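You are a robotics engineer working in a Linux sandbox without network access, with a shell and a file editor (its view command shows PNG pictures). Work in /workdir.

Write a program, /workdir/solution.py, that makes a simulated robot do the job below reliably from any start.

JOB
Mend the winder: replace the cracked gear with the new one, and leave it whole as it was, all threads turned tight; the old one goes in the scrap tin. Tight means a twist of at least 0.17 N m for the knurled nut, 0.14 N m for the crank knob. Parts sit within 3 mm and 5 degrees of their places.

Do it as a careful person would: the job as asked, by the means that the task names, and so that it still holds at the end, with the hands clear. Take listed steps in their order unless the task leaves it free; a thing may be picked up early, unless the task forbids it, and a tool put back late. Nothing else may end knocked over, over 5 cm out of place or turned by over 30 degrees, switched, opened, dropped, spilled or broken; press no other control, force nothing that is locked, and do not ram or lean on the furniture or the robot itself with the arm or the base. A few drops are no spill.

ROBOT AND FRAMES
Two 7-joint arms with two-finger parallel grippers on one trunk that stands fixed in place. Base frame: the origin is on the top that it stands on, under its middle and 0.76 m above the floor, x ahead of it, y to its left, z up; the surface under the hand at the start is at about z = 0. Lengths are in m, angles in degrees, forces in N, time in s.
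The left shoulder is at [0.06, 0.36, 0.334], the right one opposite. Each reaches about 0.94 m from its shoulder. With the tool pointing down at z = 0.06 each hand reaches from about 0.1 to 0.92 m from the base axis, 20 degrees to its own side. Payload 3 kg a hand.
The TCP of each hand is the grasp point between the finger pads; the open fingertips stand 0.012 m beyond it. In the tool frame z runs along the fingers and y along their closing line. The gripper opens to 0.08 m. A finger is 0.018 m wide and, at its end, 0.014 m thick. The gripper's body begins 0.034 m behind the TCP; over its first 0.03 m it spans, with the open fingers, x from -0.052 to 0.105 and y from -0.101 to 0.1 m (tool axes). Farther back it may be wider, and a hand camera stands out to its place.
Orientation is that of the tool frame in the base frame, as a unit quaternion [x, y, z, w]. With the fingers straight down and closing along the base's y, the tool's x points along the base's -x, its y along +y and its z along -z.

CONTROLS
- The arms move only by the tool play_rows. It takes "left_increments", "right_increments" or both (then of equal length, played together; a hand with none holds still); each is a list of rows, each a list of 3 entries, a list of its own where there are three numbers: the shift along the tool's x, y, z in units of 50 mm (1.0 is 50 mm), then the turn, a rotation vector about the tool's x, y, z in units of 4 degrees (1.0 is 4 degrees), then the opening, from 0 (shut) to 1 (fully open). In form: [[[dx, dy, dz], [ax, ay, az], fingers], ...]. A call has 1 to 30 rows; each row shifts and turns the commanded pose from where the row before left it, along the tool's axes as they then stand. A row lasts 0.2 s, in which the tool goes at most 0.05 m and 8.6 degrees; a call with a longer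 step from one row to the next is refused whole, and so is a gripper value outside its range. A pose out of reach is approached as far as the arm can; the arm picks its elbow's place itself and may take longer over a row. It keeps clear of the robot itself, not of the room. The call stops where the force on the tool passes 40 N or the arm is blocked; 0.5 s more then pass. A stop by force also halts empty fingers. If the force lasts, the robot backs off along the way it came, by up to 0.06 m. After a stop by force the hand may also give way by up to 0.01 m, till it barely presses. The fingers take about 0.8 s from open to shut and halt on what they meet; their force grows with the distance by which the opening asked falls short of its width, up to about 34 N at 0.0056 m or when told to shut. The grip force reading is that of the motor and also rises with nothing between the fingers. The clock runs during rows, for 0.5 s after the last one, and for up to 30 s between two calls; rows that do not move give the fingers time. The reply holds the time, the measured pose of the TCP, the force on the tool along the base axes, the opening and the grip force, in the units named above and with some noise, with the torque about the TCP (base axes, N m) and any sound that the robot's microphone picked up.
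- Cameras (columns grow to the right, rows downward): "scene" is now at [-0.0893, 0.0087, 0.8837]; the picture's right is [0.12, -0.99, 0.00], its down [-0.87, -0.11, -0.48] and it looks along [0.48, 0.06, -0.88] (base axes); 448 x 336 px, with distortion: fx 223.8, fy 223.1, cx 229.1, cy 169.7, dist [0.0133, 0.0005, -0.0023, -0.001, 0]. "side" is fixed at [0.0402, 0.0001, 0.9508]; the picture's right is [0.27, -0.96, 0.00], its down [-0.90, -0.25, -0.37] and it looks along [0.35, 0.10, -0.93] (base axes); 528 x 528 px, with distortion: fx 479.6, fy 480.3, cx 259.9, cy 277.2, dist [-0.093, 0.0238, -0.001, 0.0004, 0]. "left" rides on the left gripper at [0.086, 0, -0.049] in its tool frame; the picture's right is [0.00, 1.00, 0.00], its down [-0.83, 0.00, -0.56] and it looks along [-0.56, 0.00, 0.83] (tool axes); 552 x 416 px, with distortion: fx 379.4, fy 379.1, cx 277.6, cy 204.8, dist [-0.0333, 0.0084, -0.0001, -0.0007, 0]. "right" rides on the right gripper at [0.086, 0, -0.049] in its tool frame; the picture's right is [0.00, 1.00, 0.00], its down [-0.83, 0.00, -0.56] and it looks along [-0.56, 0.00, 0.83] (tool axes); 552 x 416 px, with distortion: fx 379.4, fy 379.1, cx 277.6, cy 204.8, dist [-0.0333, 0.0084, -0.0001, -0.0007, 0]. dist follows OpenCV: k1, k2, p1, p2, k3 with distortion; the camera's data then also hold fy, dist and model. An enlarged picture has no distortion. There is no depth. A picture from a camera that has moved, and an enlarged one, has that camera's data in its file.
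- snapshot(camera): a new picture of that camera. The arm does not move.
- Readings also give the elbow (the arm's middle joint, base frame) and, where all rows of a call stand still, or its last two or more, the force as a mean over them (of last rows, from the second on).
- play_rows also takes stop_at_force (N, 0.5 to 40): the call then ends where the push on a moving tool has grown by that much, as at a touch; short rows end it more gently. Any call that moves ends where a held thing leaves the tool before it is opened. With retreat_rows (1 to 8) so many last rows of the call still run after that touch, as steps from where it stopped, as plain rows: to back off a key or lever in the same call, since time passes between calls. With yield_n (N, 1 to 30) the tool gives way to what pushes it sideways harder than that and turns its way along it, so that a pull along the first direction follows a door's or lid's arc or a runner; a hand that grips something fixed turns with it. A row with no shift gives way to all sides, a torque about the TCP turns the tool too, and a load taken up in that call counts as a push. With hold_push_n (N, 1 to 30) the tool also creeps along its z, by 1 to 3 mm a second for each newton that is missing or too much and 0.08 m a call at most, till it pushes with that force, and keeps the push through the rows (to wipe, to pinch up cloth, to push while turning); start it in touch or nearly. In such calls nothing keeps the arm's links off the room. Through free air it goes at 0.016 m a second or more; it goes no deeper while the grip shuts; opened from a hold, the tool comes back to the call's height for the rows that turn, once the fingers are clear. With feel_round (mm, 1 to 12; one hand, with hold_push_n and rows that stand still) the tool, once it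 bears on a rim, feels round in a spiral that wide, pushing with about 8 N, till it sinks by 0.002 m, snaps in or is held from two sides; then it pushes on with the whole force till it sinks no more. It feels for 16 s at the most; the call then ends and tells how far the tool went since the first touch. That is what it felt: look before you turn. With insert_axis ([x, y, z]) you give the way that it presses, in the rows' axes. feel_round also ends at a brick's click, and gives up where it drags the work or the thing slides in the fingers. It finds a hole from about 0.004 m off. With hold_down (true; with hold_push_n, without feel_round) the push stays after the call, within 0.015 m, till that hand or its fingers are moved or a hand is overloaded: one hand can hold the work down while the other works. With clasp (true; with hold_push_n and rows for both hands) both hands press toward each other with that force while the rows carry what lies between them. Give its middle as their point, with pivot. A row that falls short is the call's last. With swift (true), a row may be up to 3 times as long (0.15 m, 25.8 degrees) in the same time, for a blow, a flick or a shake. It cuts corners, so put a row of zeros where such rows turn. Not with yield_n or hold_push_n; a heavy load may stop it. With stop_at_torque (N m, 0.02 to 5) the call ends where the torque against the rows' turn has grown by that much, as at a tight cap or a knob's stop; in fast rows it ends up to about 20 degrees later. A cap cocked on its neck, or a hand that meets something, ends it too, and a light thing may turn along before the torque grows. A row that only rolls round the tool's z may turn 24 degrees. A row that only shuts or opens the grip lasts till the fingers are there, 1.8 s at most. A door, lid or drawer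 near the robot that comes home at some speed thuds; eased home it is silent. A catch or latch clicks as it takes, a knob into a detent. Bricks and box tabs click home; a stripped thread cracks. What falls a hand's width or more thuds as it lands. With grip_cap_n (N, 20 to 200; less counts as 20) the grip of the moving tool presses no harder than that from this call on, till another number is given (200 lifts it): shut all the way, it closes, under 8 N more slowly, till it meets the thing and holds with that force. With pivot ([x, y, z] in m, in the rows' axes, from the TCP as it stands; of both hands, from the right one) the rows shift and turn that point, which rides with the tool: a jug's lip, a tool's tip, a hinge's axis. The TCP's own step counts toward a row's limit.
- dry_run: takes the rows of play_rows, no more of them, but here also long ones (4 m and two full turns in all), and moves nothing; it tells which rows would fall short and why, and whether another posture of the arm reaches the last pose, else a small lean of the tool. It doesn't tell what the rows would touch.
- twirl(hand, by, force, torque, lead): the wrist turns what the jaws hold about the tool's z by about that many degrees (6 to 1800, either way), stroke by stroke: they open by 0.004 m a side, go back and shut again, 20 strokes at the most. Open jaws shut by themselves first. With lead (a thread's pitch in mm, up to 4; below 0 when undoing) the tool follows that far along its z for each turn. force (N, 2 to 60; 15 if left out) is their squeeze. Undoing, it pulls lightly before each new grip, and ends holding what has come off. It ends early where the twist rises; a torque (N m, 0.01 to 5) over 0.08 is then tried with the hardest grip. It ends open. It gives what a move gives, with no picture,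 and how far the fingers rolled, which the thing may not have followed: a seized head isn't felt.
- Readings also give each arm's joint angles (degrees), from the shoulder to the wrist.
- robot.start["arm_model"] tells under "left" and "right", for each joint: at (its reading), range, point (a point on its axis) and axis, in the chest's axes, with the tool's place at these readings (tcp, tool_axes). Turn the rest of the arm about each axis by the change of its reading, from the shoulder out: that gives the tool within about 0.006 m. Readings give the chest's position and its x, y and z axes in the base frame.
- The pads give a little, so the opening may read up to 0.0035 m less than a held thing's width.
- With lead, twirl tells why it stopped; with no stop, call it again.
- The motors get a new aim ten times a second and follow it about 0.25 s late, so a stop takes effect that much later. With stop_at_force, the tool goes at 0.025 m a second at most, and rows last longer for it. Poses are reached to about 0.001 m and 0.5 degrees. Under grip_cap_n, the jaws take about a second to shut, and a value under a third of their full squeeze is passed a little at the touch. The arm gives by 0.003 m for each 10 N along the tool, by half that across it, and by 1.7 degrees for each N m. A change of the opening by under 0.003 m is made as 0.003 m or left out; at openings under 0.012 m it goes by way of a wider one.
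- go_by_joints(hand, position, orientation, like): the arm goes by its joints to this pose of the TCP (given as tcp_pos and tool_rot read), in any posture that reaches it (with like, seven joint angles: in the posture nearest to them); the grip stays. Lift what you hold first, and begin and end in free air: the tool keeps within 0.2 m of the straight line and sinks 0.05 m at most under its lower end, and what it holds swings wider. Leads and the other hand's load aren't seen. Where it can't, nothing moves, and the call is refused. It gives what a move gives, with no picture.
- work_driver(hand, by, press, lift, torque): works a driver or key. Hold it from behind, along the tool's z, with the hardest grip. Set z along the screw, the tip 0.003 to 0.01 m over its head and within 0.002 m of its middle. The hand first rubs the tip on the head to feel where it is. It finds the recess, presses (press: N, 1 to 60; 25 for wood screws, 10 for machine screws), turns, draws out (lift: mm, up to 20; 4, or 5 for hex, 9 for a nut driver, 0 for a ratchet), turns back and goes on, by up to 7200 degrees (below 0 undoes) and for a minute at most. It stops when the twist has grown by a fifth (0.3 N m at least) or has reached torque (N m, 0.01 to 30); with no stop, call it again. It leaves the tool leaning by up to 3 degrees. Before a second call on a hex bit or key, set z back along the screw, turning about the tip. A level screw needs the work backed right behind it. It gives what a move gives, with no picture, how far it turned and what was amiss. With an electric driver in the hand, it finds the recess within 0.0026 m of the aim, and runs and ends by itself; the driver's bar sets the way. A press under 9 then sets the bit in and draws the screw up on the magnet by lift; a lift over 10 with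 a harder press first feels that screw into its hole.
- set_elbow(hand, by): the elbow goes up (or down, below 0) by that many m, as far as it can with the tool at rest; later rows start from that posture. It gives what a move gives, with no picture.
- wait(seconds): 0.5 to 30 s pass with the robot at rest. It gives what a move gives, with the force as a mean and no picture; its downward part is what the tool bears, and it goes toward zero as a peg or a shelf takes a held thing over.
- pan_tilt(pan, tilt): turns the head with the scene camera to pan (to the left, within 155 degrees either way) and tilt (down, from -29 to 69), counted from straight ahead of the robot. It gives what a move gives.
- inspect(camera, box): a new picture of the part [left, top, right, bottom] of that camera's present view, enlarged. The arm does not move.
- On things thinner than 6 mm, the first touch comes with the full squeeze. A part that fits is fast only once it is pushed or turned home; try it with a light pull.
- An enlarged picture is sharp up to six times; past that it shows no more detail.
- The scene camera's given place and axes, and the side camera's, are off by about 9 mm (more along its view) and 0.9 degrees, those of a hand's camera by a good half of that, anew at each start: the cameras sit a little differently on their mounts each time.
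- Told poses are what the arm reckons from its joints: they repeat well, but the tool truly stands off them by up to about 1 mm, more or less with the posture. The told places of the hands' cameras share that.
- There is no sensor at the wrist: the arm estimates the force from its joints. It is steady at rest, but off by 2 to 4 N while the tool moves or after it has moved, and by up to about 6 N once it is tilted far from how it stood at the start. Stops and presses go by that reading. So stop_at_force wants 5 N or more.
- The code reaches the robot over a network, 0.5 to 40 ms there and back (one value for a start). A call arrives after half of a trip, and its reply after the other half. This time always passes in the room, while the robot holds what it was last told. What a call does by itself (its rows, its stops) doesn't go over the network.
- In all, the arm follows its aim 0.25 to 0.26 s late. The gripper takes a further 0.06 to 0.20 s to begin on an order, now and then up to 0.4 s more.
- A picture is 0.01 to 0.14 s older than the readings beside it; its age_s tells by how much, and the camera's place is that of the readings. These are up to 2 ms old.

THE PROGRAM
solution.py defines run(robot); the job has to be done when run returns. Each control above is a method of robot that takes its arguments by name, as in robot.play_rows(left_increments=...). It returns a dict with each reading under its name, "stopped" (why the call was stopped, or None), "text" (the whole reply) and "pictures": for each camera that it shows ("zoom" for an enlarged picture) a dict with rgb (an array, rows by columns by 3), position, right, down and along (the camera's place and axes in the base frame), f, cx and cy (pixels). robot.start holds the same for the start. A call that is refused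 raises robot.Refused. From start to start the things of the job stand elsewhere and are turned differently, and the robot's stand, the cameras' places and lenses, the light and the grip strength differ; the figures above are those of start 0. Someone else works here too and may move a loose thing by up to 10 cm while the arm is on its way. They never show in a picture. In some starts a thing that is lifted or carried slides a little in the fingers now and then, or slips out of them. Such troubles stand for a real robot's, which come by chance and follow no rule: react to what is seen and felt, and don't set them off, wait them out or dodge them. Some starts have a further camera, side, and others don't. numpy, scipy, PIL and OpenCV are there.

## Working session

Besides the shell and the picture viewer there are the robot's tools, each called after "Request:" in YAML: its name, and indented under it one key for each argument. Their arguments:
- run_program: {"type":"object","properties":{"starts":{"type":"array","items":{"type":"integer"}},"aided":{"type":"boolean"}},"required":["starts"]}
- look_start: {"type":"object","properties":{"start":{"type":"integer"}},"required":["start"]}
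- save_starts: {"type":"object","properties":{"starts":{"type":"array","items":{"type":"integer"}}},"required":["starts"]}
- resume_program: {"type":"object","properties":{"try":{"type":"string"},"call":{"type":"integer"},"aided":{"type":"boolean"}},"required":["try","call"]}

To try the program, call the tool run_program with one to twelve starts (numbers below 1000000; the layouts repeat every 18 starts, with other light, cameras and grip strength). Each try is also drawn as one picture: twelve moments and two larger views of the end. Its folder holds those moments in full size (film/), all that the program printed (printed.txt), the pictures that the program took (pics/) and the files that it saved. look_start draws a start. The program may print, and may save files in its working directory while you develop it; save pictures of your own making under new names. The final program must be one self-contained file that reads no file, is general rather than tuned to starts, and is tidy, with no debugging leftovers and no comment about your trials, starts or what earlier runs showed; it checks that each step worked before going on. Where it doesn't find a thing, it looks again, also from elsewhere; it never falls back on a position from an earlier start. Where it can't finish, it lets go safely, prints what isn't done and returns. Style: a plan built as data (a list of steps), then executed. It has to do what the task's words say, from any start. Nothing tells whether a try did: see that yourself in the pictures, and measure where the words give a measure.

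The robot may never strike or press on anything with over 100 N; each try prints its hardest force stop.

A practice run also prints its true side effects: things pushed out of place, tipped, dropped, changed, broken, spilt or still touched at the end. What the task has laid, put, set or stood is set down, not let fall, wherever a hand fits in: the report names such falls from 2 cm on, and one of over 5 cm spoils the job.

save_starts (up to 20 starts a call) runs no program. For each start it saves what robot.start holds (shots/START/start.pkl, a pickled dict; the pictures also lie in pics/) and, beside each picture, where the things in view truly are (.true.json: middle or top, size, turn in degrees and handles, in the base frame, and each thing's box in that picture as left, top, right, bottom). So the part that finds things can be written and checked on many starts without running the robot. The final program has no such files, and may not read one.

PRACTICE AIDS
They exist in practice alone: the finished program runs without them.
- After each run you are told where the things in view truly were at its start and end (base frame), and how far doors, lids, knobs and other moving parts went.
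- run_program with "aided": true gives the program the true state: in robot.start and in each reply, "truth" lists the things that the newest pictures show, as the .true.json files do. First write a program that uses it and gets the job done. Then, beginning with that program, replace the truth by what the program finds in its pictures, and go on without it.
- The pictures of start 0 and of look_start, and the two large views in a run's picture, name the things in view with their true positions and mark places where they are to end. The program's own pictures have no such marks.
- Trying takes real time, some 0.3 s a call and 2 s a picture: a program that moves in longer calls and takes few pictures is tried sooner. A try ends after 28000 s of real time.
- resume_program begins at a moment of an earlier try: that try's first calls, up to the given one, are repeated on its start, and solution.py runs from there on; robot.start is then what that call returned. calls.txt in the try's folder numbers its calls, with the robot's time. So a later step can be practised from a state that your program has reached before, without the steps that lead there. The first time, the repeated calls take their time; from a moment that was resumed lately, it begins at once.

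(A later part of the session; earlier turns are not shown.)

Request:
run_program:
  starts: [0,5,7,8,11,14]
  aided: true

```text
start 0: the program ran to its end; ended at 1017 s after 727 calls; force stops 0; side effects: none; picture: runs/019_start0/film.png
truly, at the start (base frame, m): large gear middle [0.355, 0.13, 0.047], turned -90.0 degrees; new gear middle [0.295, -0.07, 0.018], turned -90.0 degrees; bridge plate middle [0.355, 0.18, 0.051], turned -90.0 degrees; crank middle [0.355, 0.105, 0.081], turned -90.0 degrees; winding cone middle [0.355, 0.244, 0.105], turned -90.0 degrees; knurled nut middle [0.355, 0.312, 0.062], turned -90.0 degrees; knurled nut middle [0.355, 0.048, 0.062], turned -90.0 degrees; crank knob middle [0.355, 0.13, 0.08], turned -90.0 degrees; cracked gear middle [0.355, 0.201, 0.034], turned -90.0 degrees; scrap tin top [0.445, -0.095, 0.012], turned -90.0 degrees; clip jaw middle [0.838, 0.113, 0.346], turned to 1.9 degrees (shut -18.0, open 28.0); steel clip middle [0.847, 0.123, 0.338], turned -92.0 degrees; bottle cap middle [0.659, 0.555, 0.185], turned -78.0 degrees; winder leaflet middle [0.659, 0.078, 0.133], turned -90.0 degrees; phone charger middle [0.81, -0.154, 0.126], turned -90.0 degrees; aerial cable end middle [0.831, 0.217, 0.363]
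truly, at the end (base frame, m): large gear middle [0.355, 0.127, 0.047], turned -90.0 degrees; small gear middle [0.354, 0.241, 0.047], turned -90.0 degrees; new gear middle [0.354, 0.198, 0.034], turned -90.0 degrees; bridge plate middle [0.355, 0.177, 0.051], turned -90.0 degrees; crank middle [0.462, 0.128, 0.022], turned -155.0 degrees; winding cone middle [0.486, 0.268, 0.056], turned -90.0 degrees; knurled nut middle [0.354, 0.309, 0.062], turned 12.0 degrees; knurled nut middle [0.355, 0.045, 0.062], turned 126.0 degrees; crank knob middle [0.486, 0.039, 0.018], turned -102.0 degrees; cracked gear middle [0.447, -0.097, 0.022], turned -90.0 degrees; scrap tin top [0.445, -0.096, 0.012], turned -90.0 degrees; winder base middle [0.355, 0.177, 0.068], turned -90.0 degrees; work board middle [0.375, 0.179, 0.004], turned -90.0 degrees; sewing thread middle [0.58, 0.272, 0.002]; threaded needle middle [0.599, 0.298, 0.001], turned -63.0 degrees; bottle cap middle [0.659, 0.555, 0.185], turned -78.0 degrees
truly, parts that move: clip jaw turns from -18 (shut) to 28 (open) degrees: 1.9 at the start, 1.9 to 1.9 on the way, 1.9 at the end
put on left nut: the left nut is not seen in its place
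the left nut holds a twist of 0.28 N m
the right nut holds a twist of 0.26 N m
put on crank: the crank has slid in the fingers
put on crank: stopped in row 4 (right hand): the held thing left the tool; the commanded pose is now the measured one
put on crank: the crank is nowhere to be seen
not done: put on crank, put on knob, screw home knob, put on cone, withdraw

start 5: the program ran to its end; ended at 889 s after 438 calls; force stops 0; side effects: none; picture: runs/019_start5/film.png
truly, at the start (base frame, m): large gear middle [0.355, 0.08, 0.047], turned -90.0 degrees; new gear middle [0.295, -0.12, 0.018], turned -90.0 degrees; bridge plate middle [0.355, 0.13, 0.051], turned -90.0 degrees; crank middle [0.355, 0.055, 0.081], turned -90.0 degrees; winding cone middle [0.355, 0.194, 0.105], turned -90.0 degrees; knurled nut middle [0.355, 0.262, 0.062], turned -90.0 degrees; knurled nut middle [0.355, -0.002, 0.062], turned -90.0 degrees; crank knob middle [0.355, 0.08, 0.08], turned -90.0 degrees; cracked gear middle [0.355, 0.151, 0.034], turned -90.0 degrees; scrap tin top [0.445, -0.145, 0.012], turned -90.0 degrees; bottle cap middle [0.659, 0.505, 0.185], turned -78.0 degrees; butterfly ornament middle [0.845, 0.353, 0.295], turned -90.0 degrees; water bottle middle [0.659, 0.505, 0.094], turned -78.0 degrees; aerial cable end middle [0.831, 0.167, 0.363]; scrap tin middle [0.445, -0.145, 0.019], turned -90.0 degrees; clip jaw middle [0.838, 0.063, 0.346], turned to 1.9 degrees (shut -18.0, open 28.0)
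truly, at the end (base frame, m): large gear middle [0.355, 0.083, 0.047], turned -90.0 degrees; new gear middle [0.355, 0.154, 0.034], turned -90.0 degrees; bridge plate middle [0.355, 0.133, 0.051], turned -90.0 degrees; crank middle [0.354, 0.058, 0.081], turned -93.0 degrees; winding cone middle [0.355, 0.197, 0.105], turned -90.0 degrees; knurled nut middle [0.355, 0.265, 0.062], turned 22.0 degrees; knurled nut middle [0.355, 0.001, 0.062], turned 124.0 degrees; crank knob middle [0.355, 0.083, 0.08], turned 30.0 degrees; cracked gear middle [0.447, -0.145, 0.022], turned -90.0 degrees; scrap tin top [0.445, -0.144, 0.012], turned -90.0 degrees; winder base middle [0.355, 0.133, 0.068], turned -90.0 degrees; work board middle [0.375, 0.131, 0.004], turned -90.0 degrees; winder leaflet middle [0.666, 0.091, 0.133], turned -89.0 degrees; bottle cap middle [0.659, 0.505, 0.185], turned -78.0 degrees; handwritten list middle [0.394, 0.627, 0.0], its own corners [[0.267, 0.642, 0.0], [0.338, 0.512, 0.0], [0.522, 0.613, 0.0], [0.451, 0.742, 0.0]], 100% lying open; crumpled tissue middle [0.618, 0.421, 0.008], its own corners [[0.61, 0.445, 0.0], [0.6, 0.409, 0.0], [0.625, 0.401, 0.0], [0.641, 0.437, 0.0]], 56% lying open
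truly, parts that move: clip jaw turns from -18 (shut) to 28 (open) degrees: 1.9 at the start, 1.9 to 1.9 on the way, 1.9 at the end
the left nut holds a twist of 0.29 N m
the right nut holds a twist of 0.30 N m
the knob holds a twist of 0.37 N m
the winder is mended

start 7: the program ran to its end; ended at 330 s after 179 calls; force stops 0; side effects: none; picture: runs/019_start7/film.png
truly, at the start (base frame, m): large gear middle [0.305, 0.08, 0.047], turned -90.0 degrees; new gear middle [0.168, -0.124, 0.018], turned 7.0 degrees; bridge plate middle [0.305, 0.13, 0.051], turned -90.0 degrees; crank middle [0.305, 0.055, 0.081], turned -90.0 degrees; winding cone middle [0.305, 0.194, 0.105], turned -90.0 degrees; knurled nut middle [0.305, 0.262, 0.062], turned -90.0 degrees; knurled nut middle [0.305, -0.002, 0.062], turned -90.0 degrees; crank knob middle [0.305, 0.08, 0.08], turned -90.0 degrees; cracked gear middle [0.305, 0.151, 0.034], turned -90.0 degrees; scrap tin top [0.395, -0.145, 0.012], turned -90.0 degrees; bottle cap middle [0.609, 0.505, 0.185], turned -78.0 degrees; string loop middle [0.798, -0.067, 0.439]; adapter plug middle [0.777, -0.225, 0.279], turned -90.0 degrees; butterfly ornament middle [0.795, 0.353, 0.295], turned -90.0 degrees; adapter cord middle [0.779, -0.221, 0.23]; clip jaw middle [0.788, 0.063, 0.346], turned to 1.9 degrees (shut -18.0, open 28.0)
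truly, at the end (base frame, m): large gear middle [0.306, 0.08, 0.047], turned -90.0 degrees; small gear middle [0.305, 0.195, 0.047], turned -90.0 degrees; new gear middle [0.168, -0.124, 0.018], turned 7.0 degrees; bridge plate middle [0.305, 0.13, 0.051], turned -90.0 degrees; crank middle [0.41, 0.048, 0.032], turned 179.0 degrees; winding cone middle [0.435, 0.221, 0.056], turned -94.0 degrees; knurled nut middle [0.305, 0.263, 0.063], turned -168.0 degrees; knurled nut middle [0.436, -0.061, 0.014], turned -104.0 degrees; crank knob middle [0.436, -0.01, 0.018], turned -117.0 degrees; cracked gear middle [0.306, 0.152, 0.034], turned -90.0 degrees; scrap tin top [0.395, -0.146, 0.012], turned -90.0 degrees; winder base middle [0.306, 0.131, 0.068], turned -90.0 degrees; work board middle [0.325, 0.13, 0.004], turned -90.0 degrees; crumpled tissue middle [0.568, 0.421, 0.008], its own corners [[0.56, 0.445, 0.0], [0.55, 0.409, 0.0], [0.575, 0.401, 0.0], [0.591, 0.437, 0.0]], 56% lying open; winder leaflet middle [0.612, 0.1, 0.133], turned -88.0 degrees; bottle cap middle [0.609, 0.505, 0.185], turned -78.0 degrees
truly, parts that move: clip jaw turns from -18 (shut) to 28 (open) degrees: 1.9 at the start, 1.9 to 1.9 on the way, 1.9 at the end; adapter switch slides from 0 (shut) to 2 (open) mm: -0 at the start, -0 to -0 on the way, -0 at the end
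take off cone: the arm finds no way
take off cone: the arm finds no way
take off left nut: the arm fell short
take off left nut: the arm fell short
take off left nut: the arm fell short
not done: take off left nut, take off plate, scrap cracked gear, put on new gear, put on plate, put on left nut, screw home left nut, put on right nut, screw home right nut, put on crank, put on knob, screw home knob, put on cone, withdraw

start 8: the program ran to its end; ended at 539 s after 393 calls; force stops 0; side effects: none; picture: runs/019_start8/film.png
truly, at the start (base frame, m): large gear middle [0.305, 0.08, 0.047], turned -90.0 degrees; new gear middle [0.245, -0.12, 0.018], turned -90.0 degrees; bridge plate middle [0.305, 0.13, 0.051], turned -90.0 degrees; crank middle [0.305, 0.055, 0.081], turned -90.0 degrees; winding cone middle [0.305, 0.194, 0.105], turned -90.0 degrees; knurled nut middle [0.305, 0.262, 0.062], turned -90.0 degrees; knurled nut middle [0.305, -0.002, 0.062], turned -90.0 degrees; crank knob middle [0.305, 0.08, 0.08], turned -90.0 degrees; cracked gear middle [0.305, 0.151, 0.034], turned -90.0 degrees; scrap tin top [0.395, -0.145, 0.012], turned -90.0 degrees; clip jaw middle [0.788, 0.063, 0.346], turned to 1.9 degrees (shut -18.0, open 28.0); adapter cord middle [0.779, -0.221, 0.23]; wide cable plug middle [0.727, -0.208, 0.124], turned -90.0 degrees; adapter switch middle [0.771, -0.202, 0.16], slid to -0.0 (shut 0.0, open 0.002); winder leaflet middle [0.614, 0.081, 0.133], turned -91.0 degrees; phone charger middle [0.76, -0.204, 0.126], turned -90.0 degrees
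truly, at the end (base frame, m): large gear middle [0.304, 0.077, 0.047], turned -89.0 degrees; small gear middle [0.303, 0.191, 0.047], turned -90.0 degrees; new gear middle [0.304, 0.148, 0.034], turned -39.0 degrees; bridge plate middle [0.304, 0.127, 0.051], turned -90.0 degrees; crank middle [0.408, 0.046, 0.032], turned -180.0 degrees; winding cone middle [0.435, 0.219, 0.056], turned -90.0 degrees; knurled nut middle [0.303, 0.259, 0.068], turned -62.0 degrees; knurled nut middle [0.419, -0.055, 0.014], turned -105.0 degrees; crank knob middle [0.435, -0.009, 0.018], turned -98.0 degrees; cracked gear middle [0.397, -0.144, 0.022], turned -90.0 degrees; scrap tin top [0.395, -0.146, 0.012], turned -90.0 degrees; winder base middle [0.304, 0.127, 0.068], turned -90.0 degrees; work board middle [0.325, 0.129, 0.004], turned -90.0 degrees; crumpled tissue middle [0.568, 0.421, 0.008], its own corners [[0.56, 0.445, 0.0], [0.55, 0.409, 0.0], [0.575, 0.401, 0.0], [0.591, 0.437, 0.0]], 56% lying open; winder leaflet middle [0.614, 0.081, 0.133], turned -91.0 degrees; bottle cap middle [0.609, 0.505, 0.185], turned -78.0 degrees
truly, parts that move: clip jaw turns from -18 (shut) to 28 (open) degrees: 1.9 at the start, 1.9 to 1.9 on the way, 1.9 at the end; adapter switch slides from 0 (shut) to 2 (open) mm: -0 at the start, -0 to -0 on the way, -0 at the end
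put on left nut: the left nut is not seen in its place
screw home left nut: the left nut is not to be seen on the winder
screw home left nut: the left nut is not to be seen on the winder
screw home left nut: the left nut is not to be seen on the winder
not done: screw home left nut, put on right nut, screw home right nut, put on crank, put on knob, screw home knob, put on cone, withdraw

start 11: the program ran to its end; ended at 549 s after 302 calls; force stops 0; side effects: ww bridge is still touched; picture: runs/019_start11/film.png
truly, at the start (base frame, m): large gear middle [0.305, 0.08, 0.047], turned -90.0 degrees; new gear middle [0.245, -0.12, 0.018], turned -90.0 degrees; bridge plate middle [0.305, 0.13, 0.051], turned -90.0 degrees; crank middle [0.305, 0.055, 0.081], turned -90.0 degrees; winding cone middle [0.305, 0.194, 0.105], turned -90.0 degrees; knurled nut middle [0.305, 0.262, 0.062], turned -90.0 degrees; knurled nut middle [0.305, -0.002, 0.062], turned -90.0 degrees; crank knob middle [0.305, 0.08, 0.08], turned -90.0 degrees; cracked gear middle [0.305, 0.151, 0.034], turned -90.0 degrees; scrap tin top [0.395, -0.145, 0.012], turned -90.0 degrees; adapter plug middle [0.777, -0.225, 0.279], turned -90.0 degrees; string loop middle [0.798, -0.067, 0.439]; adapter cord middle [0.779, -0.221, 0.23]; adapter switch middle [0.771, -0.202, 0.16], slid to -0.0 (shut 0.0, open 0.002); clip jaw middle [0.788, 0.063, 0.346], turned to 1.9 degrees (shut -18.0, open 28.0); steel clip middle [0.796, 0.073, 0.338], turned -92.0 degrees
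truly, at the end (base frame, m): large gear middle [0.306, 0.082, 0.047], turned -90.0 degrees; small gear middle [0.306, 0.196, 0.047], turned -90.0 degrees; new gear middle [0.306, 0.153, 0.034], turned -90.0 degrees; bridge plate middle [0.307, 0.131, 0.058], turned -90.0 degrees; crank middle [0.41, 0.047, 0.032], turned 179.0 degrees; winding cone middle [0.435, 0.221, 0.056], turned -90.0 degrees; knurled nut middle [0.228, 0.087, 0.014], turned -141.0 degrees; knurled nut middle [0.322, -0.126, 0.014], turned -96.0 degrees; crank knob middle [0.433, -0.01, 0.018], turned 34.0 degrees; cracked gear middle [0.401, -0.143, 0.022], turned -90.0 degrees; scrap tin top [0.395, -0.144, 0.012], turned -90.0 degrees; winder base middle [0.306, 0.132, 0.068], turned -90.0 degrees; work board middle [0.325, 0.131, 0.004], turned -90.0 degrees; scrap tin middle [0.395, -0.144, 0.019], turned -90.0 degrees; winder leaflet middle [0.615, 0.095, 0.133], turned -91.0 degrees; bottle cap middle [0.609, 0.505, 0.185], turned -78.0 degrees
truly, parts that move: adapter switch slides from 0 (shut) to 2 (open) mm: -0 at the start, -0 to -0 on the way, -0 at the end; clip jaw turns from -18 (shut) to 28 (open) degrees: 1.9 at the start, 1.9 to 1.9 on the way, 1.9 at the end
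put on plate: the plate does not go down on the base
put on plate: the plate does not go down on the base
put on plate: the plate does not go down on the base
not done: put on plate, put on left nut, screw home left nut, put on right nut, screw home right nut, put on crank, put on knob, screw home knob, put on cone, withdraw

start 14: the program ran to its end; ended at 570 s after 319 calls; force stops 0; side effects: none; picture: runs/019_start14/film.png
truly, at the start (base frame, m): large gear middle [0.355, 0.03, 0.047], turned -90.0 degrees; new gear middle [0.217, -0.156, 0.018], turned 2.0 degrees; bridge plate middle [0.355, 0.08, 0.051], turned -90.0 degrees; crank middle [0.355, 0.005, 0.081], turned -90.0 degrees; winding cone middle [0.355, 0.144, 0.105], turned -90.0 degrees; knurled nut middle [0.355, 0.212, 0.062], turned -90.0 degrees; knurled nut middle [0.355, -0.052, 0.062], turned -90.0 degrees; crank knob middle [0.355, 0.03, 0.08], turned -90.0 degrees; cracked gear middle [0.355, 0.101, 0.034], turned -90.0 degrees; scrap tin top [0.445, -0.195, 0.012], turned -90.0 degrees; adapter plug middle [0.827, -0.275, 0.279], turned -90.0 degrees; aerial cable end middle [0.831, 0.117, 0.363]; adapter cord middle [0.829, -0.271, 0.23]; wide cable plug middle [0.777, -0.258, 0.124], turned -90.0 degrees; string loop middle [0.848, -0.117, 0.439]; adapter switch middle [0.821, -0.252, 0.16], slid to -0.0 (shut 0.0, open 0.002)
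truly, at the end (base frame, m): large gear middle [0.352, 0.029, 0.047], turned -89.0 degrees; small gear middle [0.352, 0.143, 0.047], turned -90.0 degrees; new gear middle [0.352, 0.1, 0.034], turned 13.0 degrees; bridge plate middle [0.352, 0.078, 0.051], turned -90.0 degrees; crank middle [0.479, 0.049, 0.032], turned 166.0 degrees; winding cone middle [0.485, 0.169, 0.056], turned -90.0 degrees; knurled nut middle [0.352, 0.211, 0.068], turned -68.0 degrees; knurled nut middle [0.373, -0.177, 0.014], turned -97.0 degrees; crank knob middle [0.486, -0.06, 0.018], turned -100.0 degrees; cracked gear middle [0.445, -0.195, 0.022], turned -90.0 degrees; scrap tin top [0.444, -0.195, 0.012], turned -90.0 degrees; winder base middle [0.353, 0.079, 0.068], turned -90.0 degrees; work board middle [0.374, 0.08, 0.004], turned -90.0 degrees; crumpled tissue middle [0.618, 0.371, 0.008], its own corners [[0.61, 0.395, 0.0], [0.6, 0.359, 0.0], [0.625, 0.351, 0.0], [0.641, 0.387, 0.0]], 56% lying open; winder leaflet middle [0.655, 0.048, 0.133], turned -90.0 degrees; handwritten list middle [0.394, 0.577, 0.0], its own corners [[0.267, 0.592, 0.0], [0.338, 0.462, 0.0], [0.522, 0.563, 0.0], [0.451, 0.692, 0.0]], 100% lying open
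truly, parts that move: adapter switch slides from 0 (shut) to 2 (open) mm: -0 at the start, -0 to -0 on the way, -0 at the end
take off cone: the arm finds no way
take off cone: the arm fell short
put on new gear: the arm finds no way
put on left nut: the left nut is not seen in its place
screw home left nut: the left nut is not to be seen on the winder
screw home left nut: the left nut is not to be seen on the winder
screw home left nut: the left nut is not to be seen on the winder
not done: screw home left nut, put on right nut, screw home right nut, put on crank, put on knob, screw home knob, put on cone, withdraw
```

```bash
cd /workdir && grep -n "STEP" runs/019_start5/log.txt | cut -c1-80; sed -n '/STEP 12/,/STEP 16/p' runs/019_start5/log.txt | cut -c1-200
```

```text
1:[   0    0 c0] === STEP 0 find winder
2:[   1    0 c0] === STEP 1 clear left hand
4:[   4    4 c1] === STEP 2 calibrate camera
25:[  51   33 c37] === STEP 3 find tin
30:[  71   52 c45] === STEP 4 find new gear
35:[  92   66 c53] === STEP 5 take off cone
48:[ 127   93 c68] === STEP 6 take off knob
72:[ 308  169 c95] === STEP 7 take off crank
85:[ 352  203 c110] === STEP 8 take off right nut
111:[ 557  286 c139] === STEP 9 take off left nut
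150:[ 848  385 c181] === STEP 10 take off plate
163:[ 881  404 c195] === STEP 11 scrap cracked gear
178:[ 931  441 c213] === STEP 12 put on new gear
193:[ 974  470 c231] === STEP 13 put on plate
208:[1011  494 c249] === STEP 14 put on left nut
226:[1055  522 c272] === STEP 15 screw home left nut
260:[1279  613 c305] === STEP 16 put on right nut
281:[1334  642 c330] === STEP 17 screw home right nut
304:[1504  714 c352] === STEP 18 put on crank
319:[1544  743 c370] === STEP 19 put on knob
337:[1601  782 c394] === STEP 20 screw home knob
361:[1793  859 c417] === STEP 21 put on cone
376:[1833  887 c436] === STEP 22 withdraw
[ 931  441 c213] === STEP 12 put on new gear
[ 937  448 c215]   play 28  at [353.6 153.5 104.2  90.   -0.1] e [-1.1 -0.1  1.8  0.1 -0.1] F [-3.2  1.1 -2.3] Mz 0.23 op 0.0799 0.1
[ 938  448 c216] 043_idler_pin OK sup [0.88, 0.9] [354.5 153.8  24. ] y-0.2 l0.0 d [-0.3  0.1  0.1] y-0.1 l0.0 base d [-0.4  0.2  0.1] y-0.1  0.9s
[ 942  452 c219]   play 15  at [ 295.5 -119.    86.8   90.    -0.2] e [ 0.3 -0.1  0.2  0.2 -0.2] F [-0.6 -0.8 -1. ] Mz 0.17 op 0.0319 0.1
[ 943  452 c220] 044_new_gear OK sup [0.94] [ 295.4 -118.5    8. ] y-0.2 l0.0 d [ 0.3  0.3 -0. ] y0.0 l0.0 base d [-0.  0.  0.] y0.0 TRUE [0.295, -0.119, 0.018] y-90.0 t0 [0.008, 0.029] 1.5s
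[ 947  457 c222]   play 15 {'stop_at_force': 8} at [ 295.5 -118.6   26.1   90.    -0.2] e [ 0.1 -0.1 -0.4  0.2 -0.2] F [-1.   0.5 -0.3] Mz 0.02 op 0.0319 0.1
[ 949  458 c223]   play 1 {'grip_cap_n': 200} at [ 295.6 -118.6   26.2   90.    -0.2] e [ 0.2 -0.1 -0.3  0.2 -0.2] F [-1.1  0.4  0.1] Mz 0.02 op 0.02 36.9
[ 950  458 c224] 045_hand_new_gear sup 0.98 shift [ 0.43 -0.1  -0.16] turn [ 0.25 -0.11 -0.07] TRUE [0.296, -0.119, 0.018] y-90.0 t0 [0.008, 0.029]
[ 953  459 c225]   play 2 {'stop_at_force': 15} at [ 295.8 -118.6   36.6   90.    -0.2] e [ 0.4 -0.1  0.1  0.2 -0.2] F [-1.  -0.6 -1.3] Mz 0.16 op 0.02 37.3
[ 958  463 c227]   play 18  at [354.4 153.5  99.   90.   -0.2] e [-0.1 -0.2  0.  -0.1 -0. ] F [-2.2  0.8  0.6] Mz 0.11 op 0.02 37.6
[ 959  463 c228] 046_hand_new_gear sup 0.97 shift [-0.34  0.34 -0.24] turn [-0.08  0.09  0.1 ] TRUE [0.355, 0.153, 0.091] y-90.0 t0 [0.08, 0.101]
[ 969  468 c229]   TXT ['stopped in row 22 (right hand): the force on the tool changed by as much as was asked; the commanded pose now ']
[ 969  468 c229]   play 22 {'stop_at_force': 6} at [354.9 153.8  42.6  90.   -0.2] e [ 0.4  0.1  4.4 -0.1 -0. ] F [-2.2 -1.  -1.7] Mz 0.21 op 0.02 37.0
[ 972  470 c230]   play 5  at [354.9 153.9 102.8  90.   -0.2] e [0.  0.1 0.2 0.  0. ] F [-0.3 -1.1 -2.1] Mz 0.16 op 0.0321 0.1
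[ 974  470 c231] 047_new_gear OK sup [0.8, 0.94] [355.  153.9  24.1] y-0.1 l0.0 d [0.6 0.1 0.1] y0.0 l0.0 base d [0.5 0.2 0. ] y0.0 TRUE [0.355, 0.153, 0.034] y-90.0 t0 [0.024, 0.045] 1.9s
[ 974  470 c231] === STEP 13 put on plate
[ 976  473 c233]   play 4  at [355.  132.4 112.2  90.   -0.2] e [ 0.1 -0.5 -0.3  0.2 -0.2] F [-0.8 -1.1 -1.3] Mz 0.08 op 0.0799 0.0
[ 978  473 c234] 048_base OK sup [0.75, 0.65] [354.7 132.6   8.3] y0.0 l0.0 d [-0.2 -0.4  0.3] y0.2 l0.0 base d [-0.2 -0.4  0.3] y0.2  1.8s
[ 981  477 c237]   play 10  at [244.3 244.3  73.8  89.9  -0. ] e [ 0.4 -0.2 -0.5  0.  -0. ] F [-0.8  1.4 -1.3] Mz 0.11 op 0.0479 0.1
[ 982  477 c238] 049_plate OK sup [0.97] [243.9 244.4   7.8] y-0.1 l0.0 d [ 0.1 -0.1  0. ] y-0.0 l0.0 base d [0. 0. 0.] y0.0 TRUE [0.244, 0.243, 0.013] y-90.0 t0 [0.008, 0.018] 1.4s
[ 986  481 c240]   play 16 {'stop_at_force': 8} at [244.4 244.2  14.3  89.9  -0. ] e [ 0.5 -0.2 -0.   0.  -0. ] F [-1.3 -1.7  0.4] Mz 0.1 op 0.0479 0.0
[ 991  483 c241]   play 1 {'grip_cap_n': 200} at [243.5 243.8  14.3  89.9  -0. ] e [-0.4 -0.6 -0.   0.  -0. ] F [-1.2 -1.4  0.7] Mz 0.1 op 0.0357 37.1
[ 991  483 c242] 050_hand_plate sup 0.99 shift [ 0.11  0.01 -0.13] turn [-0.   -0.1   0.02] TRUE [0.244, 0.243, 0.013] y-90.0 t0 [0.008, 0.018]
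[ 994  484 c243]   play 2 {'stop_at_force': 15} at [243.5 244.5  24.4  90.   -0. ] e [-0.4  0.1  0.1  0.1 -0. ] F [-1.6 -0.1 -4.5] Mz 0.13 op 0.0357 37.4
[ 998  487 c245]   play 13  at [354.2 131.4  98.7  89.9   0.1] e [-0.4 -0.6  0.2 -0.1  0.1] F [-1.2  0.3 -2.6] Mz 0.08 op 0.0357 36.7
[ 999  487 c246] 051_hand_plate sup 0.99 shift [0.32 0.17 0.21] turn [ 0.08 -0.23 -0.01] TRUE [0.354, 0.131, 0.098] y-90.0 t0 [0.093, 0.103]
[1006  492 c247]   TXT ['stopped in row 21 (right hand): the force on the tool changed by as much as was asked; the commanded pose now ']
[1006  492 c247]   play 21 {'stop_at_force': 6} at [354.6 132.1  52.2  90.   -0. ] e [-0.1  0.1  3.4 -0.1 -0. ] F [-1.2  0.3 -3.9] Mz 0.35 op 0.0357 36.8
[1009  494 c248]   play 5  at [354.7 131.9 112.5  89.9  -0. ] e [ 0.1 -0.2  0.3 -0.1 -0. ] F [ 0.1 -0.7 -1.4] Mz 0.07 op 0.0477 0.0
[1011  494 c249] 052_plate OK sup [0.73, 0.96] [354.9 132.8  46. ] y-0.1 l0.0 d [ 0.2  0.2 -0.3] y-0.1 l0.0 base d [ 0.2 -0.  -0.1] y-0.1 TRUE [0.355, 0.132, 0.051] y-90.0 t0 [0.046, 0.056] 1.6s
[1011  494 c249] === STEP 14 put on left nut
[1014  499 c251]   play 14  at [355.3 264.9 124.   15.  -11.9] e [-0.1  0.1 -0.2  0.1  0.1] F [ 0.6 -0.8 -2.6] Mz 0.03 op 0.0797 0.0
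[1015  499 c252] 053_left_stud OK sup [0.75, 1.0] [354.6 264.6  45.9] y-0.3 l0.0 d [-0.9 -0.1 -0. ] y-0.1 l0.0 base d [-0.6  0.2 -0.1] y-0.1  1.0s
[1018  503 c255]   play 13  at [277.1  88.3  75.6   0.2 -12.1] e [ 0.1  0.1 -0.4  0.4 -0.1] F [-0.6  1.8 -1.1] Mz 0.02 op 0.0363 0.0
[1019  503 c256] 054_left_nut OK sup [1.0] [276.9  88.2   7.8] y-69.5 l0.0 d [-0.  -0.1 -0. ] y0.0 l0.0 base d [0. 0. 0.] y0.0 TRUE [0.277, 0.087, 0.014] y-30.0 t0 [0.008, 0.02] 0.7s
[1022  506 c258]   play 15 {'stop_at_force': 8} at [277.   87.6  16.5  -0.5 -12.1] e [ 0.1 -0.6  0.5 -0.3 -0.1] F [-2.2 -0.1  0.5] Mz 0.18 op 0.0363 0.1
[1024  507 c259]   play 1 {'grip_cap_n': 200} at [277.   87.6  16.5  -0.5 -12.1] e [ 0.1 -0.6  0.5 -0.3 -0.1] F [-2.1  0.1  0.5] Mz 0.18 op 0.0239 37.3
[1025  507 c260] 055_hand_left_nut sup 1.00 shift [-0.54  0.51 -0.  ] turn [ 0.07  0.13 -0.  ] TRUE [0.277, 0.087, 0.014] y-30.0 t0 [0.008, 0.02]
[1028  508 c261]   play 2 {'stop_at_force': 15} at [276.6  88.6  26.1  -0.4 -12.1] e [-0.3  0.4  0.1 -0.2 -0.1] F [-1.5  0.6 -2.4] Mz 0.05 op 0.0239 37.0
[1032  512 c263]   play 15  at [354.7 264.7 105.8  14.8 -11.9] e [ 0.   0.  -0.4  0.1  0.1] F [-2.2 -1.8 -0.8] Mz 0.04 op 0.0239 36.7
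[1033  512 c264] 056_hand_left_nut sup 0.99 shift [ 0.11 -0.07  0.05] turn [0.02 0.11 0.  ] TRUE [0.354, 0.264, 0.103] y-15.0 t0 [0.097, 0.109]
[1036  514 c267]   play 8 {'stop_at_force': 8} at [354.9 265.2  79.2  14.8 -11.9] e [ 0.2  0.5 -0.5  0.1  0.1] F [-1.3 -0.5 -1.2] Mz 0.09 op 0.0239 36.7
[1037  516 c268]   play 3  at [354.6 264.9  80.7  69.7 -12.2] e [-0.   0.1  1.  -0.  -0.1] F [-0.7  1.7 -0.5] Mz -0.05 op 0.0239 37.0
[1043  518 c269]   TXT ['stopped in row 7 (right hand): the force on the tool changed by as much as was asked; the commanded pose now l']
[1043  518 c269]   play 11 {'stop_at_force': 6} at [354.4 264.4  70.7  69.5 -12.2] e [-0.2 -0.4 10.  -0.2 -0.1] F [-0.5  1.2  0.9] Mz 0.09 op 0.0239 37.4
[1050  519 c270]   play 5  at [354.3 263.5  70.1 -40.1 -12.3] e [-0.1 -0.9  0.7 -0.1 -0.1] F [-2.1 -4.1  0.4] Mz 0.13 op 0.0239 36.5
[1054  522 c271]   play 9  at [355.  264.3 129.2  15.2 -12.2] e [ 0.6 -0.1 -0.2  0.3  0. ] F [-1.   1.9 -2.8] Mz 0.06 op 0.034 0.1
[1055  522 c272] 057_left_nut OK sup [0.53, 1.0] [354.5 264.7  61.6] y-0.2 l0.0 d [-0.1  0.1  5.7] y-0.9 l0.0 base d [ 0.1  0.1 -0.1] y0.1 TRUE [0.354, 0.264, 0.068] y-70.0 t0 [0.062, 0.074] 1.0s
[1055  522 c272] === STEP 15 screw home left nut
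[1057  524 c274]   play 4  at [354.6 265.2 129.9  14.8 -12.2] e [ 0.1  0.5  0.  -0.1 -0.2] F [-1.3  1.4 -1.9] Mz 0.08 op 0.034 0.2
[1058  524 c275] 058_left_nut OK sup [0.93, 0.99] [354.6 264.7  61.6] y-0.5 l0.0 d [ 0.1 -0.   0. ] y-0.2 l0.0 base d [-0.4 -0.  -0. ] y-0.2 TRUE [0.354, 0.264, 0.068] y-70.0 t0 [0.062, 0.074] 1.1s
[1061  528 c276]   play 16 {'stop_at_force': 8} at [354.  265.   69.8  14.8 -12.1] e [-0.6  0.3 -0.1  0.1 -0.1] F [ 0.3  1.2 -1.5] Mz 0.16 op 0.034 0.0
[1070  532 c279]   play 10 {'grip_cap_n': 20} at [355.  264.3  68.8 -40.  -11.8] e [ 0.4 -0.4  0.   0.   0.2] F [ 0.9 -0.7 -1.3] Mz 0.07 op 0.0337 0.1
[1079  536 c280]   play 12 {'grip_cap_n': 20} at [354.8 264.1  68.4 -40.2 -12.1] e [ 0.2 -0.6 -0.1 -0.2 -0.1] F [-0.3 -0.2 -1.6] Mz 0.09 op 0.0343 0.1
[1088  539 c281]   play 12 {'grip_cap_n': 20} at [354.8 264.4  68.2 -39.9 -11.9] e [ 0.2 -0.3  0.1  0.1  0.1] F [-1.   0.7 -0.6] Mz 0.16 op 0.0337 0.1
[1098  543 c282]   play 12 {'grip_cap_n': 20} at [354.7 264.9  67.7 -40.  -12.1] e [ 0.1  0.3 -0.2 -0.  -0.1] F [-0.7  0.1 -2.3] Mz 0.0 op 0.0343 0.0
[1108  547 c283]   play 12 {'grip_cap_n': 20} at [354.2 264.7  67.7 -39.8 -11.9] e [-0.4 -0.   0.1  0.2  0.1] F [-0.9 -0.1 -2.2] Mz 0.12 op 0.0337 0.1
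[1118  551 c284]   play 12 {'grip_cap_n': 20} at [354.  264.6  67.4 -40.  -11.9] e [-0.7 -0.   0.1 -0.   0.1] F [-1.9 -1.7 -1.8] Mz 0.21 op 0.0342 0.1
[1126  554 c285]   play 12 {'grip_cap_n': 20} at [354.2 264.4  66.9 -40.2 -11.9] e [-0.5 -0.3 -0.1 -0.2  0.1] F [-1.8  0.1 -0.9] Mz 0.17 op 0.0343 0.0
[1136  558 c286]   play 12 {'grip_cap_n': 20} at [354.9 264.5  66.7 -39.9 -11.9] e [ 0.3 -0.2 -0.   0.1  0.1] F [-2.5  0.  -0.7] Mz 0.01 op 0.0337 0.0
[1146  562 c287]   play 12 {'grip_cap_n': 20} at [354.8 264.5  66.5 -39.6 -12.1] e [ 0.2 -0.1  0.1  0.4 -0.1] F [-1.7  0.1 -2.2] Mz 0.22 op 0.0344 0.1
[1156  566 c288]   play 12 {'grip_cap_n': 20} at [354.1 264.7  65.9 -40.  -11.7] e [-0.6 -0.  -0.1 -0.   0.3] F [-1.5 -0.7 -0.4] Mz 0.14 op 0.0339 0.0
[1165  569 c289]   play 12 {'grip_cap_n': 20} at [354.7 264.6  66.  -39.6 -12. ] e [ 0.1 -0.   0.2  0.4  0. ] F [-1.5 -0.6 -1.2] Mz 0.22 op 0.0343 0.1
[1176  573 c290]   play 12 {'grip_cap_n': 20} at [354.4 264.7  65.4 -40.  -11.9] e [-0.2 -0.  -0.1  0.   0.1] F [-1.2  0.9 -2. ] Mz 0.1 op 0.0337 0.1
[1184  577 c291]   play 12 {'grip_cap_n': 20} at [354.4 264.7  65.2 -40.  -12.3] e [-0.2  0.1  0.  -0.  -0.3] F [-0.4  1.   1.9] Mz 0.15 op 0.0343 0.0
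[1195  580 c292]   play 12 {'grip_cap_n': 20} at [354.3 264.8  65.5 -40.  -11.8] e [-0.3  0.1  0.   0.   0.2] F [-0.3 -1.4 -3.4] Mz 0.17 op 0.0337 0.1
[1204  584 c293]   play 12 {'grip_cap_n': 20} at [354.3 264.3  65.5 -40.  -12. ] e [-0.3 -0.3  0.2 -0.   0. ] F [-0.6 -0.8 -1.9] Mz 0.21 op 0.0343 0.0
[1215  588 c294]   play 12 {'grip_cap_n': 20} at [354.4 264.8  65.3 -39.9 -12. ] e [-0.2  0.1  0.3  0.1 -0. ] F [-1.5 -0.5 -2.6] Mz -0.03 op 0.0337 0.1
[1224  592 c295]   play 12 {'grip_cap_n': 20} at [354.5 264.4  64.7 -40.  -12. ] e [-0.1 -0.2  0.  -0.  -0. ] F [-0.5 -1.  -0.7] Mz 0.16 op 0.0343 0.0
[1234  596 c296]   play 12 {'grip_cap_n': 20} at [355.2 264.6  64.8 -40.1 -11.8] e [ 0.6 -0.1  0.5 -0.1  0.2] F [-0.6 -0.6 -2.2] Mz 0.1 op 0.0339 0.1
[1244  599 c297]   play 12 {'grip_cap_n': 20} at [354.4 265.   64.4 -40.  -12. ] e [-0.2  0.4  0.3 -0.   0. ] F [-0.5 -0.6 -1.2] Mz 0.07 op 0.0343 0.0
[1252  602 c298]   play 6 {'grip_cap_n': 200} at [354.1 264.4  64.1 -35.8 -12.1] e [-0.6 -0.3  0.   0.2 -0.1] F [-3.6 -0.9 -1.8] Mz 0.15 op 0.0235 36.8
[1254  603 c299]   play 4  at [355.  264.4  64.  -36.3 -12.1] e [ 0.3 -0.3 -0.1 -0.3 -0.1] F [-0.7  0.1 -2.6] Mz 0.15 op 0.0335 0.0
[1254  603 c299] TWIST 0.00
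[1264  607 c300]   play 12 {'grip_cap_n': 20} at [354.2 264.4  64.1 -40.  -11.9] e [-0.4 -0.3  0.   0.   0.1] F [-0.7  0.4 -1.8] Mz 0.26 op 0.0343 0.0
[1273  609 c301]   play 6 {'grip_cap_n': 200} at [353.9 264.4  63.8 -28.2 -11.9] e [-0.8 -0.3 -0.3  0.8  0.1] F [-2.7 -0.1 -0.7] Mz 0.55 op 0.0237 36.4
[1276  610 c302]   play 4  at [354.4 264.3  64.1 -29.2 -11.9] e [-0.2 -0.3  0.1 -0.2  0.1] F [-1.3 -0.6 -0.6] Mz 0.26 op 0.0337 0.0
[1276  610 c302] TWIST 0.29
[1276  611 c303]   play 2  at [354.3 264.6  64.1  15.4 -12.1] e [-0.3 -0.1  0.   0.6 -0.1] F [ 0.4 -1.3 -2.2] Mz 0.08 op 0.0337 0.0
[1277  613 c304]   play 4  at [355.1 264.7 123.9  14.6 -11.6] e [ 0.4 -0.  -0.1 -0.2  0.4] F [-0.7  0.6 -2.3] Mz 0.09 op 0.0337 0.1
[1279  613 c305] 059_left_nut OK sup [0.58, 1.0] [354.9 264.9  55.9] y-0.5 l0.0 d [ 0.3  0.3 -5.7] y-0.0 l0.0 base d [ 0.2  0.2 -0. ] y-0.0 TRUE [0.355, 0.264, 0.062] y22.0 t0 [0.056, 0.068] 1.1s
[1279  613 c305] PRINT the left nut holds a twist of 0.29 N m
[1279  613 c305] === STEP 16 put on right nut
```

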